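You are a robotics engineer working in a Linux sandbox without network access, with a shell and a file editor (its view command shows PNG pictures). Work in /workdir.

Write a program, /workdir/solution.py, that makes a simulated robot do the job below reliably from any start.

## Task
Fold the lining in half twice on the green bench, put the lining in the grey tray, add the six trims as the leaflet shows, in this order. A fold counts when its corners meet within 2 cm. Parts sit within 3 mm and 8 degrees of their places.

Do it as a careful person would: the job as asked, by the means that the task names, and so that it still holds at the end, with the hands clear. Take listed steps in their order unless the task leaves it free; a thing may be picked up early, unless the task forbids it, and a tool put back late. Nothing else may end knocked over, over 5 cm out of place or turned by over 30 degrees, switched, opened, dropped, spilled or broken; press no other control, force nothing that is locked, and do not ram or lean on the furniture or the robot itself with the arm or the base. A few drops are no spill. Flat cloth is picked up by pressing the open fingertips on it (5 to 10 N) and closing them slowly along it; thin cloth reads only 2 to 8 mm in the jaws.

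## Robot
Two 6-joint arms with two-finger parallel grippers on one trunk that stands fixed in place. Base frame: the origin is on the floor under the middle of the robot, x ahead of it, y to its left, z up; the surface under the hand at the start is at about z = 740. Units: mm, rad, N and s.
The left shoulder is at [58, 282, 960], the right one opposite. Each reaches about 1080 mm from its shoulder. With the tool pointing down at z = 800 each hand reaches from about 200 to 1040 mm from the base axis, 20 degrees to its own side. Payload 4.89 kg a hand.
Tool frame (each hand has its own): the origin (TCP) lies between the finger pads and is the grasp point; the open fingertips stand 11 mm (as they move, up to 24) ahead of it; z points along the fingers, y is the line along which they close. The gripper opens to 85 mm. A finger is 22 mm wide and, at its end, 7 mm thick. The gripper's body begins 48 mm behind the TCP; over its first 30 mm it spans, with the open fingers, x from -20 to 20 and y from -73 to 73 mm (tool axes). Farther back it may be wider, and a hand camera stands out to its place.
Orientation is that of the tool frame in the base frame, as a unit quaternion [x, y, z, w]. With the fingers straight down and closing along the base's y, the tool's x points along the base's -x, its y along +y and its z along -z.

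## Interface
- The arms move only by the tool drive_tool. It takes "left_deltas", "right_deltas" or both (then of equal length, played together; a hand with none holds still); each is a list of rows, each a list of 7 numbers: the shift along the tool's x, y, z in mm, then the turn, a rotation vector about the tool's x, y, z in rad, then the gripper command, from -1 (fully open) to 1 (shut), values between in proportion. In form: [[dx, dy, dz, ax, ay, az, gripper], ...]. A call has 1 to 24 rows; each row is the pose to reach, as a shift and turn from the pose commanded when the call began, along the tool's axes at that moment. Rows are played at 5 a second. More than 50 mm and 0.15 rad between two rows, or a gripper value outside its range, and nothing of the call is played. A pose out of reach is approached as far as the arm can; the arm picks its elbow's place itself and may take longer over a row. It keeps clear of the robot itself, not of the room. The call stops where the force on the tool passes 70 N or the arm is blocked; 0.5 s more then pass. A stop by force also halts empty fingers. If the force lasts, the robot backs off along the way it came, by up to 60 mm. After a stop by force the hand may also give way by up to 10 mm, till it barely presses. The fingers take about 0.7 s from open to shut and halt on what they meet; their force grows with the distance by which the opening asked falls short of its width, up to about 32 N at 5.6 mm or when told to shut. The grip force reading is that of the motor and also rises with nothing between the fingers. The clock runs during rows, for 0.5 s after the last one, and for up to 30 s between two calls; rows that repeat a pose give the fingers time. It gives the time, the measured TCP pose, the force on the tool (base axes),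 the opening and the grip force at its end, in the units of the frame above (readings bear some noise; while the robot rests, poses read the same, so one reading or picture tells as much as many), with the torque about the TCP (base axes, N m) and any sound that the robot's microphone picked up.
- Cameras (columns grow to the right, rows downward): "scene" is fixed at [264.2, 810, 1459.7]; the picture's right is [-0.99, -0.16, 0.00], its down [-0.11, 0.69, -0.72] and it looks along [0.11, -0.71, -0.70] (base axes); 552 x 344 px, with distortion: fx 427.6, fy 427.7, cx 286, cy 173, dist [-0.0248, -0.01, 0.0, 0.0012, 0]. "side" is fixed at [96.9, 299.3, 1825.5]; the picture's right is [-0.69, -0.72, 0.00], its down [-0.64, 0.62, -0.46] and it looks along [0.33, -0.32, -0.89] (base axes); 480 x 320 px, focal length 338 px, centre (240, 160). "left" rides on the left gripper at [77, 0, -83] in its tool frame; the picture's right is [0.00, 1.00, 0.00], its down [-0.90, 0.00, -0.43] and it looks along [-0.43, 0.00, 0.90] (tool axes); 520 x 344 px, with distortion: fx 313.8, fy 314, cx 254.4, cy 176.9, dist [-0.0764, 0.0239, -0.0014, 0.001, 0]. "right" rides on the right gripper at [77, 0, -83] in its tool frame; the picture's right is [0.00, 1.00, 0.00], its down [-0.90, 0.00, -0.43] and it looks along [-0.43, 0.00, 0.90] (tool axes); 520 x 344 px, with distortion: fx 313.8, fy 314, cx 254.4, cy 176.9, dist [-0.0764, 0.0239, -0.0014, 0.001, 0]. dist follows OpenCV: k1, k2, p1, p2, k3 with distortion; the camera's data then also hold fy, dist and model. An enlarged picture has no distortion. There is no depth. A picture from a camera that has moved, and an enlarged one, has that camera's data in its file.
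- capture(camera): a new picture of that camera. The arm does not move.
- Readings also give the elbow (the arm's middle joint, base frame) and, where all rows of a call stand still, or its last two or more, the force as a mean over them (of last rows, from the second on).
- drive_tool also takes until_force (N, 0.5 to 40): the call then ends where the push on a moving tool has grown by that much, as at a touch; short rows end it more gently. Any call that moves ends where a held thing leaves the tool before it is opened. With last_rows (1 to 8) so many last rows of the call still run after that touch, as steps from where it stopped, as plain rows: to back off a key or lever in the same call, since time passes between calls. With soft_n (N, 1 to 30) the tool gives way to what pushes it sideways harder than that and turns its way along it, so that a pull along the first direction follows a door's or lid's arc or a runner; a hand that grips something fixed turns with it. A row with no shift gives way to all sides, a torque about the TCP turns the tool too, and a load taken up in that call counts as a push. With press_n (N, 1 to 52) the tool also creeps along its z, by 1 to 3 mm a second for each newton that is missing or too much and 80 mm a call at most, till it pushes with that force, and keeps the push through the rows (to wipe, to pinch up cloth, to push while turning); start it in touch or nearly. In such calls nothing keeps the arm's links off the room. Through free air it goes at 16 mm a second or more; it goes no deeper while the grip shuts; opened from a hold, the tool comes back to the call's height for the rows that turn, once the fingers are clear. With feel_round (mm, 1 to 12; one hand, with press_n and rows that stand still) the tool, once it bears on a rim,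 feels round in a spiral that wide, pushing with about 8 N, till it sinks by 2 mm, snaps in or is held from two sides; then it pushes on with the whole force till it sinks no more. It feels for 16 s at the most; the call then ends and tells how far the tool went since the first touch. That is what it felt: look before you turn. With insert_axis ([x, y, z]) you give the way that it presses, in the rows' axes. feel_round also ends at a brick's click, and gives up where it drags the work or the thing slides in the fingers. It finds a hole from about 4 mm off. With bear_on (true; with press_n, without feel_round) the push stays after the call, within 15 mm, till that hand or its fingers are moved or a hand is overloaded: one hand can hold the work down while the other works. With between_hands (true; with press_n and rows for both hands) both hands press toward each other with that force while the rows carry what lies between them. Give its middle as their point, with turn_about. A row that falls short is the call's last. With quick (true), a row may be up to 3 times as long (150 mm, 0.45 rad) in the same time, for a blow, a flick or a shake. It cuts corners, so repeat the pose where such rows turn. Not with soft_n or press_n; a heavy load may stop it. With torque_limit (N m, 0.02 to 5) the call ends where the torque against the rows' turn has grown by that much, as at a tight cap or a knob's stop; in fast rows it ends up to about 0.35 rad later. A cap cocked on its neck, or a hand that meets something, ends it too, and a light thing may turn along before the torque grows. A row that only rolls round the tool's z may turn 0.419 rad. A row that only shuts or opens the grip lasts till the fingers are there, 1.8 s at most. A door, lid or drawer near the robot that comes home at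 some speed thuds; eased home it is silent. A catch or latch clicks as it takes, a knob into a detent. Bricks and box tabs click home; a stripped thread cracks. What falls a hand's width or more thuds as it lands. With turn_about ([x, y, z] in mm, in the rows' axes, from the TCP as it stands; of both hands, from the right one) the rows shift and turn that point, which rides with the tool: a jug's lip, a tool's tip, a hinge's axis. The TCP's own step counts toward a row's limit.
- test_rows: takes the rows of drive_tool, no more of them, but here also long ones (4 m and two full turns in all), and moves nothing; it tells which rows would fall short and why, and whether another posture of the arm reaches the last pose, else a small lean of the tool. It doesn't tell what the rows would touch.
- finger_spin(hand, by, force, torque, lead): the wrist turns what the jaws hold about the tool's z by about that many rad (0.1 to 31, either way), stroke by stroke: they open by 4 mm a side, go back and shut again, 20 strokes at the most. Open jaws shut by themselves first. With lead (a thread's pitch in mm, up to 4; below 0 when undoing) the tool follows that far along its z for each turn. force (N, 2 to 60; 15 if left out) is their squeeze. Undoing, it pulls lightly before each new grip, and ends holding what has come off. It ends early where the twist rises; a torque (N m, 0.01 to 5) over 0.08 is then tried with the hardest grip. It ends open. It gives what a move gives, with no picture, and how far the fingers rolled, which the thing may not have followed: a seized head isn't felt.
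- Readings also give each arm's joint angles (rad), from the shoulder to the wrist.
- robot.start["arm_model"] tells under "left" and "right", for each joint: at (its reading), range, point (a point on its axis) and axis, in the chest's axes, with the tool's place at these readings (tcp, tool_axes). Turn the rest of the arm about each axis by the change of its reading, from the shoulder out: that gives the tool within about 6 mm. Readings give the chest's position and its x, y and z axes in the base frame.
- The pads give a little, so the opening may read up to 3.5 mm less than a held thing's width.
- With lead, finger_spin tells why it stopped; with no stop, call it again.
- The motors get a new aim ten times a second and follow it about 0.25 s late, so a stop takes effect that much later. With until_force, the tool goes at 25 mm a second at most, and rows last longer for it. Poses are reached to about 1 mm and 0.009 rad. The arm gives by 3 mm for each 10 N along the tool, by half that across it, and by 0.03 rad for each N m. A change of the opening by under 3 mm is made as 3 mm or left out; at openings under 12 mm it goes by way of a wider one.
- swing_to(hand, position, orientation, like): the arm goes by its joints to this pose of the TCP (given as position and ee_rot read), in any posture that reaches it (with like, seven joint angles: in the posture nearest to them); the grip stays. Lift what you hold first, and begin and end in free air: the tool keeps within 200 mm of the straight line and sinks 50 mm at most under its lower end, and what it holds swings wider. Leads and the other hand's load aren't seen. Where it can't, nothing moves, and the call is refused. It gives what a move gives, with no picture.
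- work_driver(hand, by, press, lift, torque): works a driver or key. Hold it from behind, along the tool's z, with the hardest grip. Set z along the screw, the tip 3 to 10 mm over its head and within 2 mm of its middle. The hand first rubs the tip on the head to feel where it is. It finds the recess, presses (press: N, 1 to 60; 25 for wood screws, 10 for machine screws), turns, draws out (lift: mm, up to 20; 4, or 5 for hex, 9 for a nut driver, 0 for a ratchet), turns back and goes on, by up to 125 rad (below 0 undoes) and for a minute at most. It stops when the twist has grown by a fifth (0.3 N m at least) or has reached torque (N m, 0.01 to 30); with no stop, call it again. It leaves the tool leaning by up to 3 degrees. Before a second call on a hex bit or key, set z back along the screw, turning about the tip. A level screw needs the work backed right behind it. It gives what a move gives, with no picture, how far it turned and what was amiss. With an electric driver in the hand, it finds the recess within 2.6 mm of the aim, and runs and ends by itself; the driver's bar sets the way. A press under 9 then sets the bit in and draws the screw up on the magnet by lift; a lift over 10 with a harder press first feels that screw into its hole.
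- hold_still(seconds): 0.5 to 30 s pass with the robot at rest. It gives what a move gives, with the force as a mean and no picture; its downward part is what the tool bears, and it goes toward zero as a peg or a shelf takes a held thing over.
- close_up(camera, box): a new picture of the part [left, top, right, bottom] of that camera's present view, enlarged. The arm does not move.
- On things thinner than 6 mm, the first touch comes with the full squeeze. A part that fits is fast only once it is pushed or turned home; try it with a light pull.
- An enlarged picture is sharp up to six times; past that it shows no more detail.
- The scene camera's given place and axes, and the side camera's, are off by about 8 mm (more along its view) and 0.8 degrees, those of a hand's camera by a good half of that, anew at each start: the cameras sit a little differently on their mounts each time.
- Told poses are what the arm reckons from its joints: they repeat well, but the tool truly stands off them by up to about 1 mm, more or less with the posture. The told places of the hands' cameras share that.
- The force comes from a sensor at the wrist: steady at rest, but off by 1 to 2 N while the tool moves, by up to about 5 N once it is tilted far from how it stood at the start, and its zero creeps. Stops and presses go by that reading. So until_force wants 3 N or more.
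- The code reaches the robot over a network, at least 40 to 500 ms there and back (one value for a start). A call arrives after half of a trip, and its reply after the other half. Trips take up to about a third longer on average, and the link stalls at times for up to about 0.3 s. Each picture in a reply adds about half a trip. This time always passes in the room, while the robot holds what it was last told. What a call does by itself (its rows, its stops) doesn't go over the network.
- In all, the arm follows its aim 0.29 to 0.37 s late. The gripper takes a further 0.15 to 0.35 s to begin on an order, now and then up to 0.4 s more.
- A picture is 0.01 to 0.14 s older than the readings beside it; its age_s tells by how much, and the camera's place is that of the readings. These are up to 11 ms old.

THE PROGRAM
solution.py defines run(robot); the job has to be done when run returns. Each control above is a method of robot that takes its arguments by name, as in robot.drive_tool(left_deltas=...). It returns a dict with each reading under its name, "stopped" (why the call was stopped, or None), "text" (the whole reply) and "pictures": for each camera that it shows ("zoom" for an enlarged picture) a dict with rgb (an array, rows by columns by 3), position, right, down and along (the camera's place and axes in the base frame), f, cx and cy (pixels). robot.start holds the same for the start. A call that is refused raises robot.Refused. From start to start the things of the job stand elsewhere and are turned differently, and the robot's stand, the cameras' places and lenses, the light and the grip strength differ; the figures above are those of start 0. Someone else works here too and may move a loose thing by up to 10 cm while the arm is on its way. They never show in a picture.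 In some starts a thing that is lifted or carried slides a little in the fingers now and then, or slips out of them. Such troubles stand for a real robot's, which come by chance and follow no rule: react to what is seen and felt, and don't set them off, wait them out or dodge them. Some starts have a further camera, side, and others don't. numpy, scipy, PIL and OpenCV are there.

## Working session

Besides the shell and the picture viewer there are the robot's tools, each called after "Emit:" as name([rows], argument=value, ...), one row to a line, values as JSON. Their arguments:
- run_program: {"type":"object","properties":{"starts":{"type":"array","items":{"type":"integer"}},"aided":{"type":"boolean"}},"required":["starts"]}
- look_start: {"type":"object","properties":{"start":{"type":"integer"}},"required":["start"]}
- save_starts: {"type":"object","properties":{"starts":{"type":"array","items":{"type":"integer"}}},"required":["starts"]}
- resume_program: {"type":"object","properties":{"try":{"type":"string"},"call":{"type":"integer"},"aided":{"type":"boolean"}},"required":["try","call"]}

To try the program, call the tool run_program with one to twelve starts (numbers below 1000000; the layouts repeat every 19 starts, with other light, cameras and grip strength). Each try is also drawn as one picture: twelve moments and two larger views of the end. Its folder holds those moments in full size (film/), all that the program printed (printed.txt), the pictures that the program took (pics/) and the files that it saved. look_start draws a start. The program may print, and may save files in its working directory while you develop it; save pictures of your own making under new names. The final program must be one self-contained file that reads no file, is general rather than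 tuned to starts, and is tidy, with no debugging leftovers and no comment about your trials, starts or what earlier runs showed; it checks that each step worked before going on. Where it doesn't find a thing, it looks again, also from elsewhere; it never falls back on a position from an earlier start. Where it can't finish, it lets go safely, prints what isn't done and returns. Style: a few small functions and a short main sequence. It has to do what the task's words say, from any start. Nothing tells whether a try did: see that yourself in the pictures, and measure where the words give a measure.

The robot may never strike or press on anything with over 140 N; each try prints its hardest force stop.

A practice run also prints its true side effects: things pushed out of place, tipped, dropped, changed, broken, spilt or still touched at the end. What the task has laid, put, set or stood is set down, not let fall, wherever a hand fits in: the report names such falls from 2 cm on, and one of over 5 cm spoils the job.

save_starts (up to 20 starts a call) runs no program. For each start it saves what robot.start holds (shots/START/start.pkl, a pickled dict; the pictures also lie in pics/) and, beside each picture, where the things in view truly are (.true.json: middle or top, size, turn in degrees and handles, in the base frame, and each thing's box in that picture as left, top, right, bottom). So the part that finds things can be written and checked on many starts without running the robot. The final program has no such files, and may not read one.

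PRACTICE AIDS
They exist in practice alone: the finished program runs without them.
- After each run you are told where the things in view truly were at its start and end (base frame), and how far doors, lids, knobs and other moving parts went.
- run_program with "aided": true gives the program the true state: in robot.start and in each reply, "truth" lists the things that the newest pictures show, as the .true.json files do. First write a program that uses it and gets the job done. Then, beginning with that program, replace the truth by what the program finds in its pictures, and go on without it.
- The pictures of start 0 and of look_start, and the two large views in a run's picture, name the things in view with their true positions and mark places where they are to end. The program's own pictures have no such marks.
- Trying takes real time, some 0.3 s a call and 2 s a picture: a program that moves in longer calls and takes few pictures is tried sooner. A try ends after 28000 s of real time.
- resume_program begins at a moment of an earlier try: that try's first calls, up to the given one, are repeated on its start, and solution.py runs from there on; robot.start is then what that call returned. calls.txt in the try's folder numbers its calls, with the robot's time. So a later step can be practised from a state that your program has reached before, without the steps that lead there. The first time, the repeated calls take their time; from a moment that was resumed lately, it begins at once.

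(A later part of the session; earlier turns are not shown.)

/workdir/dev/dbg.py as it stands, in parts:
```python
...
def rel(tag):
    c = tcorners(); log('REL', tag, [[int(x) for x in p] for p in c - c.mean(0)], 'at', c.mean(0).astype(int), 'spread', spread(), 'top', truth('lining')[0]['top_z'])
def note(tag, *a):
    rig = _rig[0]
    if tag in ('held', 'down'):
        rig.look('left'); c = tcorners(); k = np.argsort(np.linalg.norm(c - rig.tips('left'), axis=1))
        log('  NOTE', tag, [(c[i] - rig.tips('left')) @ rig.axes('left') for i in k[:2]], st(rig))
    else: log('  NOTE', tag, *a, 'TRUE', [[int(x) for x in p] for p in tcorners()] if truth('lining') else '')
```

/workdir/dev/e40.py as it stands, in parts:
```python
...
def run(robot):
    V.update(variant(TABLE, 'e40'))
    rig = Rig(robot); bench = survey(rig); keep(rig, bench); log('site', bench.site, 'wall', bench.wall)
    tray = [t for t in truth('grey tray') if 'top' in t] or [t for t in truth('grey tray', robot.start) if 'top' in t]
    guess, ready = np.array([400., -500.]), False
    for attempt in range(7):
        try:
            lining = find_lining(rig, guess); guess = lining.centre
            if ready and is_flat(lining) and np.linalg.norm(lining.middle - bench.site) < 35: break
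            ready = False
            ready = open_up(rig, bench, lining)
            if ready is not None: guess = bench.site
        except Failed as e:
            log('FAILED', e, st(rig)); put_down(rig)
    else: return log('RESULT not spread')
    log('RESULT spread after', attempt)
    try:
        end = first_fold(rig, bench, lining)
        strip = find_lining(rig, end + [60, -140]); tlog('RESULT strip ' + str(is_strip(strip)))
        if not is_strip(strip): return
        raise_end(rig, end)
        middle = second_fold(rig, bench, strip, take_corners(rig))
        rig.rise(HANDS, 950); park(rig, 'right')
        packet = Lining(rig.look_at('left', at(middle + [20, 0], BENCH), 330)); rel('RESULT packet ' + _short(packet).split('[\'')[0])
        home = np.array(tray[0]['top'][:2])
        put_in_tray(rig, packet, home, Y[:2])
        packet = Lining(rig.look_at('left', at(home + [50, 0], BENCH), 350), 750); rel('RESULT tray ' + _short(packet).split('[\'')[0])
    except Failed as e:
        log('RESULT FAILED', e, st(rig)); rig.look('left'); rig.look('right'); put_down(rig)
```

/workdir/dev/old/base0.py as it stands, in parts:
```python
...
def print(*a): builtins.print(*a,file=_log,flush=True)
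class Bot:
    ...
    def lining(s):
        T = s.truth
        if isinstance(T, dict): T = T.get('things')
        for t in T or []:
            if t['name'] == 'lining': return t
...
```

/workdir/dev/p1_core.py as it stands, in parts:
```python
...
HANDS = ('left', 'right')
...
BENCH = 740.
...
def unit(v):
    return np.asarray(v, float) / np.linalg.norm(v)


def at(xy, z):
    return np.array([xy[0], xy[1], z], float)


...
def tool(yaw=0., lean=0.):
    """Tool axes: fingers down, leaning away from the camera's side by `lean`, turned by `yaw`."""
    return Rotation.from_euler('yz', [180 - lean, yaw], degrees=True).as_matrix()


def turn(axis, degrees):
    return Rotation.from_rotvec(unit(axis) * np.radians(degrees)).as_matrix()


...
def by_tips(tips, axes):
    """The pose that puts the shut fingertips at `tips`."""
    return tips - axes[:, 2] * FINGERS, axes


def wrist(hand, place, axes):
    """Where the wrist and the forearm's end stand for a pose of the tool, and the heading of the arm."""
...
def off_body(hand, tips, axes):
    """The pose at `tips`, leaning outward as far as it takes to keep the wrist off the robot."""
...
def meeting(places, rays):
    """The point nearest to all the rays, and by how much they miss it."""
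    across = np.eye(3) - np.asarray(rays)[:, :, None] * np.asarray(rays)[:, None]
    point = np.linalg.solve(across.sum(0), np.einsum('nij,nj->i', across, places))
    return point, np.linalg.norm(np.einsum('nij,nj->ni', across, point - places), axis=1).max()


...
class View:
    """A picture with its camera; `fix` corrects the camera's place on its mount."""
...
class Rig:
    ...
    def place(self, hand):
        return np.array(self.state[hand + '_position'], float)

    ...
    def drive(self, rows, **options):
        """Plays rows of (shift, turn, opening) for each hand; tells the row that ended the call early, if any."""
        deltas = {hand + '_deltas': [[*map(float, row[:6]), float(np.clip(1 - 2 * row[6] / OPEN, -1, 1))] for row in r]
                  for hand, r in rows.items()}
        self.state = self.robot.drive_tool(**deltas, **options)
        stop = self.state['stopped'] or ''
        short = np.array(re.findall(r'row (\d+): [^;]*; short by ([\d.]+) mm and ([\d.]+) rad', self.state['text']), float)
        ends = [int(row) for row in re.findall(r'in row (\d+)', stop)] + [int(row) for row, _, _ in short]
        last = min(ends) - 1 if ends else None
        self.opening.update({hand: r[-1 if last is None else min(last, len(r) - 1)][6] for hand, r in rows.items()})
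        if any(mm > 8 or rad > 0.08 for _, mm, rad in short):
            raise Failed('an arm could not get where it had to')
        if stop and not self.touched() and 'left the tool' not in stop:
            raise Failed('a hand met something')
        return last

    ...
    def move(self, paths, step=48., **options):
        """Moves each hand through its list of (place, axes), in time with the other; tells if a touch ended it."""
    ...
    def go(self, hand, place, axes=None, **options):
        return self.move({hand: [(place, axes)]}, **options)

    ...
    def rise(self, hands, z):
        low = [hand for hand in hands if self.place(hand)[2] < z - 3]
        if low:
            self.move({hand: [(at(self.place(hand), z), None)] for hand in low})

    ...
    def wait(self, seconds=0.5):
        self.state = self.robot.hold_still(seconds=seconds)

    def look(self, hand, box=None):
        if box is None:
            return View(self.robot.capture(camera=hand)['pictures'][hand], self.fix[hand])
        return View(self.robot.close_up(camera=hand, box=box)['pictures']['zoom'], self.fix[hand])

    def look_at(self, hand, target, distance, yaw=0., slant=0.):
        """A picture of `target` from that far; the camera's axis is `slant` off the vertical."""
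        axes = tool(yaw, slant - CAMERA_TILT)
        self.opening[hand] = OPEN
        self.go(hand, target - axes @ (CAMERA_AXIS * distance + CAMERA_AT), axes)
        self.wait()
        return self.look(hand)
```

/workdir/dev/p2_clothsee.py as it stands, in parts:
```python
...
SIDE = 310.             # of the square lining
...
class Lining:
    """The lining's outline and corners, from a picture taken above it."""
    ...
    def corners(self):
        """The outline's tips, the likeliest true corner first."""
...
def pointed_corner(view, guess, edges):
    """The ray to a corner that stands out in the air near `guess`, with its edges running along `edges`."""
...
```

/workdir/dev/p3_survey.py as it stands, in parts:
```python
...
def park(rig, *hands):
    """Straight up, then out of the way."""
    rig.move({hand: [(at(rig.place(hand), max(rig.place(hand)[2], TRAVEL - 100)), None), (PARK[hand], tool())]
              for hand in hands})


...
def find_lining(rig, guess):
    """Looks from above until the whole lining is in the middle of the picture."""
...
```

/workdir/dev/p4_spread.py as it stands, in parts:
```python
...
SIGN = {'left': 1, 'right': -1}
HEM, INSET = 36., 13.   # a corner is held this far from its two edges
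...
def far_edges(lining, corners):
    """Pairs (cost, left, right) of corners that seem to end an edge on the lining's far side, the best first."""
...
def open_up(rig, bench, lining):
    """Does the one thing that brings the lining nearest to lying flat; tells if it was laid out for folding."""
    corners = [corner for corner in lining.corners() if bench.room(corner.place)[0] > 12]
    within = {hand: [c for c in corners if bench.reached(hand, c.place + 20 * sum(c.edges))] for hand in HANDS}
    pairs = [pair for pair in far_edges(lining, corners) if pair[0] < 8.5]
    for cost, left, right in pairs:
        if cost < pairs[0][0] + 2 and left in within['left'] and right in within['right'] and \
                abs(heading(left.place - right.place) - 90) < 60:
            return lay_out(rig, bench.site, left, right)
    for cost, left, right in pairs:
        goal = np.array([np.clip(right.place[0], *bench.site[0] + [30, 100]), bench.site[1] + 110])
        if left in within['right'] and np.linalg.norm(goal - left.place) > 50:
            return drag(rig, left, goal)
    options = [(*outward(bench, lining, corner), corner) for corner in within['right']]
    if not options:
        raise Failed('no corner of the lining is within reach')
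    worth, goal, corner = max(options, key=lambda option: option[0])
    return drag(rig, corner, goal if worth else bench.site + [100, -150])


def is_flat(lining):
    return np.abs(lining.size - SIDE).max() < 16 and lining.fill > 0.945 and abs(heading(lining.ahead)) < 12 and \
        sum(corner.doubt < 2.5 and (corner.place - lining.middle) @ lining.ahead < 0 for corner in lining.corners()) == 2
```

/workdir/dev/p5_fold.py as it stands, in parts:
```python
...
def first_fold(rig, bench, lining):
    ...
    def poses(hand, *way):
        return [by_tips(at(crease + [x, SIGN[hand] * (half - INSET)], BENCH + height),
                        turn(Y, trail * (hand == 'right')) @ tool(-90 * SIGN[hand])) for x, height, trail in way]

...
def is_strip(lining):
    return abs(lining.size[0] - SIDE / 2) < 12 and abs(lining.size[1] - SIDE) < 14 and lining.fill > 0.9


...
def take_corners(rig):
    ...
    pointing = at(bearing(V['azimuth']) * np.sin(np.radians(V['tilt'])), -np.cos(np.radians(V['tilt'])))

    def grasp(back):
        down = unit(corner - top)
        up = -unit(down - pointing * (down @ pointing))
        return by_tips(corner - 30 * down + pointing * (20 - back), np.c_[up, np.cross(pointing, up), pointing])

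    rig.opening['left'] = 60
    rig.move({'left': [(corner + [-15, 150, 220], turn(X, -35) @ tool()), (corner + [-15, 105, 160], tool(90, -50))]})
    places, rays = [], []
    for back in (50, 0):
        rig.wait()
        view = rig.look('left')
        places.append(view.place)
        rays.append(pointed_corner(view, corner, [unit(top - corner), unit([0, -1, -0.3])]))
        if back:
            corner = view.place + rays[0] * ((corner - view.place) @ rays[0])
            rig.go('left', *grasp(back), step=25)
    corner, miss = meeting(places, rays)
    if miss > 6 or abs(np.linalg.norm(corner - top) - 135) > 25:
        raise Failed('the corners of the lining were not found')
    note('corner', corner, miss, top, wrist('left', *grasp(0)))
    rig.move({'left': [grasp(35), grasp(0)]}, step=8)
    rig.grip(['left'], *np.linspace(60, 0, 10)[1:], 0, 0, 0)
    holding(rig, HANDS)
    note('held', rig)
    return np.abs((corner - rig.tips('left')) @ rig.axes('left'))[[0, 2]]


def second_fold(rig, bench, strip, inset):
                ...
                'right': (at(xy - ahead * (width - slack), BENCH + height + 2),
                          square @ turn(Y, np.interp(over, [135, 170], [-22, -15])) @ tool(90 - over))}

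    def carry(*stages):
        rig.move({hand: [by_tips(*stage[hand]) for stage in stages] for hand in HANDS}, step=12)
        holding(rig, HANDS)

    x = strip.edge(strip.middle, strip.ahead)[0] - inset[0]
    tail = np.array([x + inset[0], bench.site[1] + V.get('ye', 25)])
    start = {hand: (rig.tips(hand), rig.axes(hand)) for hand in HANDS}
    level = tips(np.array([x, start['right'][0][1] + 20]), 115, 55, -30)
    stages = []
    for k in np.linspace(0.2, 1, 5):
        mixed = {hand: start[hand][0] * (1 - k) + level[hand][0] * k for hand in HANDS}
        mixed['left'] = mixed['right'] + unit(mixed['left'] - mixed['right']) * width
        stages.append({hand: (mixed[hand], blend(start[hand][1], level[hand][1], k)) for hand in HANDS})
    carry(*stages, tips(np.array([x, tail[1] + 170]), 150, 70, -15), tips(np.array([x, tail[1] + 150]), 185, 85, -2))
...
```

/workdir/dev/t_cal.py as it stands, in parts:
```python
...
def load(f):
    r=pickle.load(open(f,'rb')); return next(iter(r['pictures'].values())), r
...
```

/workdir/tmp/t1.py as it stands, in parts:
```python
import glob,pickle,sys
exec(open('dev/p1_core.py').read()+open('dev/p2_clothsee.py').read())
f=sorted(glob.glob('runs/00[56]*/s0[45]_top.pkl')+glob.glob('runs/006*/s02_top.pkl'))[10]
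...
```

```bash
cd /workdir; python3 - <<'EOF'
def sub(f,a,b):
    s=open(f).read(); assert a in s,(f,a); open(f,'w').write(s.replace(a,b))
sub('dev/p1_core.py',r"row (\d+): [^;]*; short by",r"row (\d+):.*?short by")
sub('dev/p4_spread.py',"""        if left in within['right'] and np.linalg.norm(goal - left.place) > 50:""",
"""        if left in within['right'] and np.linalg.norm(goal - left.place) > 50 and \\
                unit(goal - left.place) @ unit(left.place - lining.centre) > 0:""")
sub('dev/p5_fold.py',"""        return [by_tips(at(crease + [x, SIGN[hand] * (half - INSET)], BENCH + height),
                        turn(Y, trail * (hand == 'right')) @ tool(-90 * SIGN[hand])) for x, height, trail in way]""",
"""        return [off_body(hand, at(crease + [x, SIGN[hand] * (half - INSET)], BENCH + height),
                         turn(Y, -trail * (hand == 'right')) @ tool(-90 * SIGN[hand])) for x, height, trail in way]""")
sub('dev/p5_fold.py',"bench.site[1] + V.get('ye', 25)])","np.clip(-200, *bench.site[1] + [-40, 25])])")
sub('dev/e40.py',"""        rig.rise(HANDS, 950); park(rig, 'right')
        packet = Lining(rig.look_at('left', at(middle + [20, 0], BENCH), 330)); rel(""","""        packet = find_lining(rig, middle); rig.look('right', [180, 90, 340, 200]); park(rig, 'right'); rel(""")
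EOF
dev/mk e40; python3 - <<'EOF'
import pickle,glob
exec(open('/workdir/dev/p1_core.py').read()+open('/workdir/dev/p2_clothsee.py').read()+open('/workdir/dev/p3_survey.py').read()+open('/workdir/dev/p4_spread.py').read())
for f in sorted(glob.glob('/workdir/runs/039*/s00[12]_r.pkl'))[:12]:
    r=pickle.load(open(f,'rb'))['r']; L=Lining(View(r['pictures']['right'])); cs=L.corners()
    print(f[14:],L.size.round(),round(L.fill,3),is_flat(L),[(round(c,1),a.place.round(),b.place.round()) for c,a,b in far_edges(L,cs)[:1]],[round(c.doubt,1) for c in cs])
V=[View(pickle.load(open(f'/workdir/runs/049_start152/s00{i}_l.pkl','rb'))['r']['pictures']['left']) for i in (1,2)]
g=np.array([480,-5,760.]);top=np.array([419,-70,860.])
print(meeting([v.place for v in V],[pointed_corner(v,g,[unit(top-g),unit([0,-1,-.3])]) for v in V]))
print(wrist('left',np.array([472.6,-23.3,779.3]),tool(90,-58)))
EOF
```

```text
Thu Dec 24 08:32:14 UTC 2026
039_start0/s001_r.pkl [209. 242.] 0.755 False [(np.float64(3.8), array([ 364., -208.]), array([ 521., -419.]))] [np.float64(1.0), np.float64(1.0), np.float64(4.1), np.float64(4.6), np.float64(4.6), np.float64(5.6), np.float64(11.4)]
039_start0/s002_r.pkl [316. 321.] 0.955 True [(np.float64(3.2), array([555., -13.]), array([ 548., -328.]))] [np.float64(1.1), np.float64(1.2), np.float64(1.4), np.float64(1.6)]
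039_start114/s001_r.pkl [211. 244.] 0.752 False [(np.float64(3.9), array([ 360., -203.]), array([ 521., -414.]))] [np.float64(1.0), np.float64(1.1), np.float64(4.1), np.float64(4.4), np.float64(4.6), np.float64(5.3), np.float64(11.3)]
039_start114/s002_r.pkl [317. 322.] 0.962 True [(np.float64(3.1), array([549.,  -4.]), array([ 551., -318.]))] [np.float64(1.1), np.float64(1.1), np.float64(1.5), np.float64(1.5)]
039_start133/s001_r.pkl [207. 240.] 0.755 False [(np.float64(3.9), array([ 362., -206.]), array([ 519., -415.]))] [np.float64(1.0), np.float64(1.1), np.float64(4.4), np.float64(4.6), np.float64(4.6), np.float64(5.4), np.float64(11.1)]
039_start133/s002_r.pkl [313. 318.] 0.95 True [(np.float64(3.0), array([549., -11.]), array([ 542., -323.]))] [np.float64(1.3), np.float64(1.3), np.float64(1.5), np.float64(1.5)]
039_start152/s001_r.pkl [209. 242.] 0.754 False [(np.float64(3.9), array([ 364., -200.]), array([ 522., -410.]))] [np.float64(1.0), np.float64(1.1), np.float64(4.2), np.float64(4.7), np.float64(5.1), np.float64(5.6), np.float64(11.1)]
039_start152/s002_r.pkl [315. 320.] 0.962 True [(np.float64(2.7), array([549.,  -3.]), array([ 549., -318.]))] [np.float64(1.2), np.float64(1.2), np.float64(1.3), np.float64(1.4)]
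039_start171/s001_r.pkl [210. 243.] 0.753 False [(np.float64(4.1), array([ 362., -210.]), array([ 520., -421.]))] [np.float64(1.1), np.float64(1.2), np.float64(4.0), np.float64(4.4), np.float64(4.5), np.float64(5.6), np.float64(10.4)]
039_start171/s002_r.pkl [317. 320.] 0.963 True [(np.float64(2.9), array([545., -13.]), array([ 549., -325.]))] [np.float64(1.1), np.float64(1.2), np.float64(1.4), np.float64(1.4)]
039_start19/s001_r.pkl [205. 238.] 0.754 False [(np.float64(3.9), array([ 360., -208.]), array([ 513., -416.]))] [np.float64(0.9), np.float64(1.1), np.float64(4.2), np.float64(4.4), np.float64(4.7), np.float64(5.3), np.float64(11.6)]
039_start19/s002_r.pkl [310. 314.] 0.964 True [(np.float64(2.9), array([540., -14.]), array([ 538., -323.]))] [np.float64(0.8), np.float64(1.0), np.float64(1.4), np.float64(1.5)]
(array([483.70008708,  -7.65516933, 764.13424577]), np.float64(2.115083787596523))
(array([472.6       , 181.92763927, 907.54046194]), array([411.65328746, 327.41531303, 872.21575367]), np.float64(-13.647310823462355))
```

```bash
cd /workdir; cat > dev/sub.py <<'EOF'
def sub(f,a,b):
    f='/workdir/dev/'+f; s=open(f).read(); assert s.count(a)==1,(f,s.count(a),a); open(f,'w').write(s.replace(a,b))
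EOF
PYTHONPATH=dev python3 - <<'EOF'
from sub import sub
s=open('dev/p5_fold.py').read()
a=s.index("    rig.move({'left': [(corner + [-15, 150, 220]"); b=s.index("    if miss > 6 or")
s=s[:a]+'''    rig.go('left', corner + [0, 150, 190], tool(45, -25))
    places, rays = [], []
    for aside in (-90, 90):
        rig.go('left', corner + [aside, 75, 125], tool(90, -42))
        rig.wait()
        view = rig.look('left')
        places.append(view.place)
        rays.append(pointed_corner(view, corner, [unit(top - corner), unit([0, -1, -0.3])]))
    note('guess', corner)
    corner, miss = meeting(places, rays)
'''+s[b:]
s=s.replace("    rig.move({'left': [grasp(35), grasp(0)]}, step=8)\n","    rig.go('left', *grasp(45), step=30)\n    rig.go('left', *grasp(0), step=8)\n")
open('dev/p5_fold.py','w').write(s)
sub('p4_spread.py',"np.abs(lining.size - SIDE).max() < 16 and lining.fill > 0.945","np.abs(lining.size - SIDE - 5).max() < 17 and lining.fill > 0.94")
sub('p5_fold.py',"abs(lining.size[0] - SIDE / 2) < 12 and abs(lining.size[1] - SIDE) < 14 and lining.fill > 0.9","abs(lining.size[0] - SIDE / 2) < 20 and abs(lining.size[1] - SIDE - 5) < 20 and lining.fill > 0.85")
EOF
dev/mk e40
```

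```text
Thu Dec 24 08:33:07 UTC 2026
```

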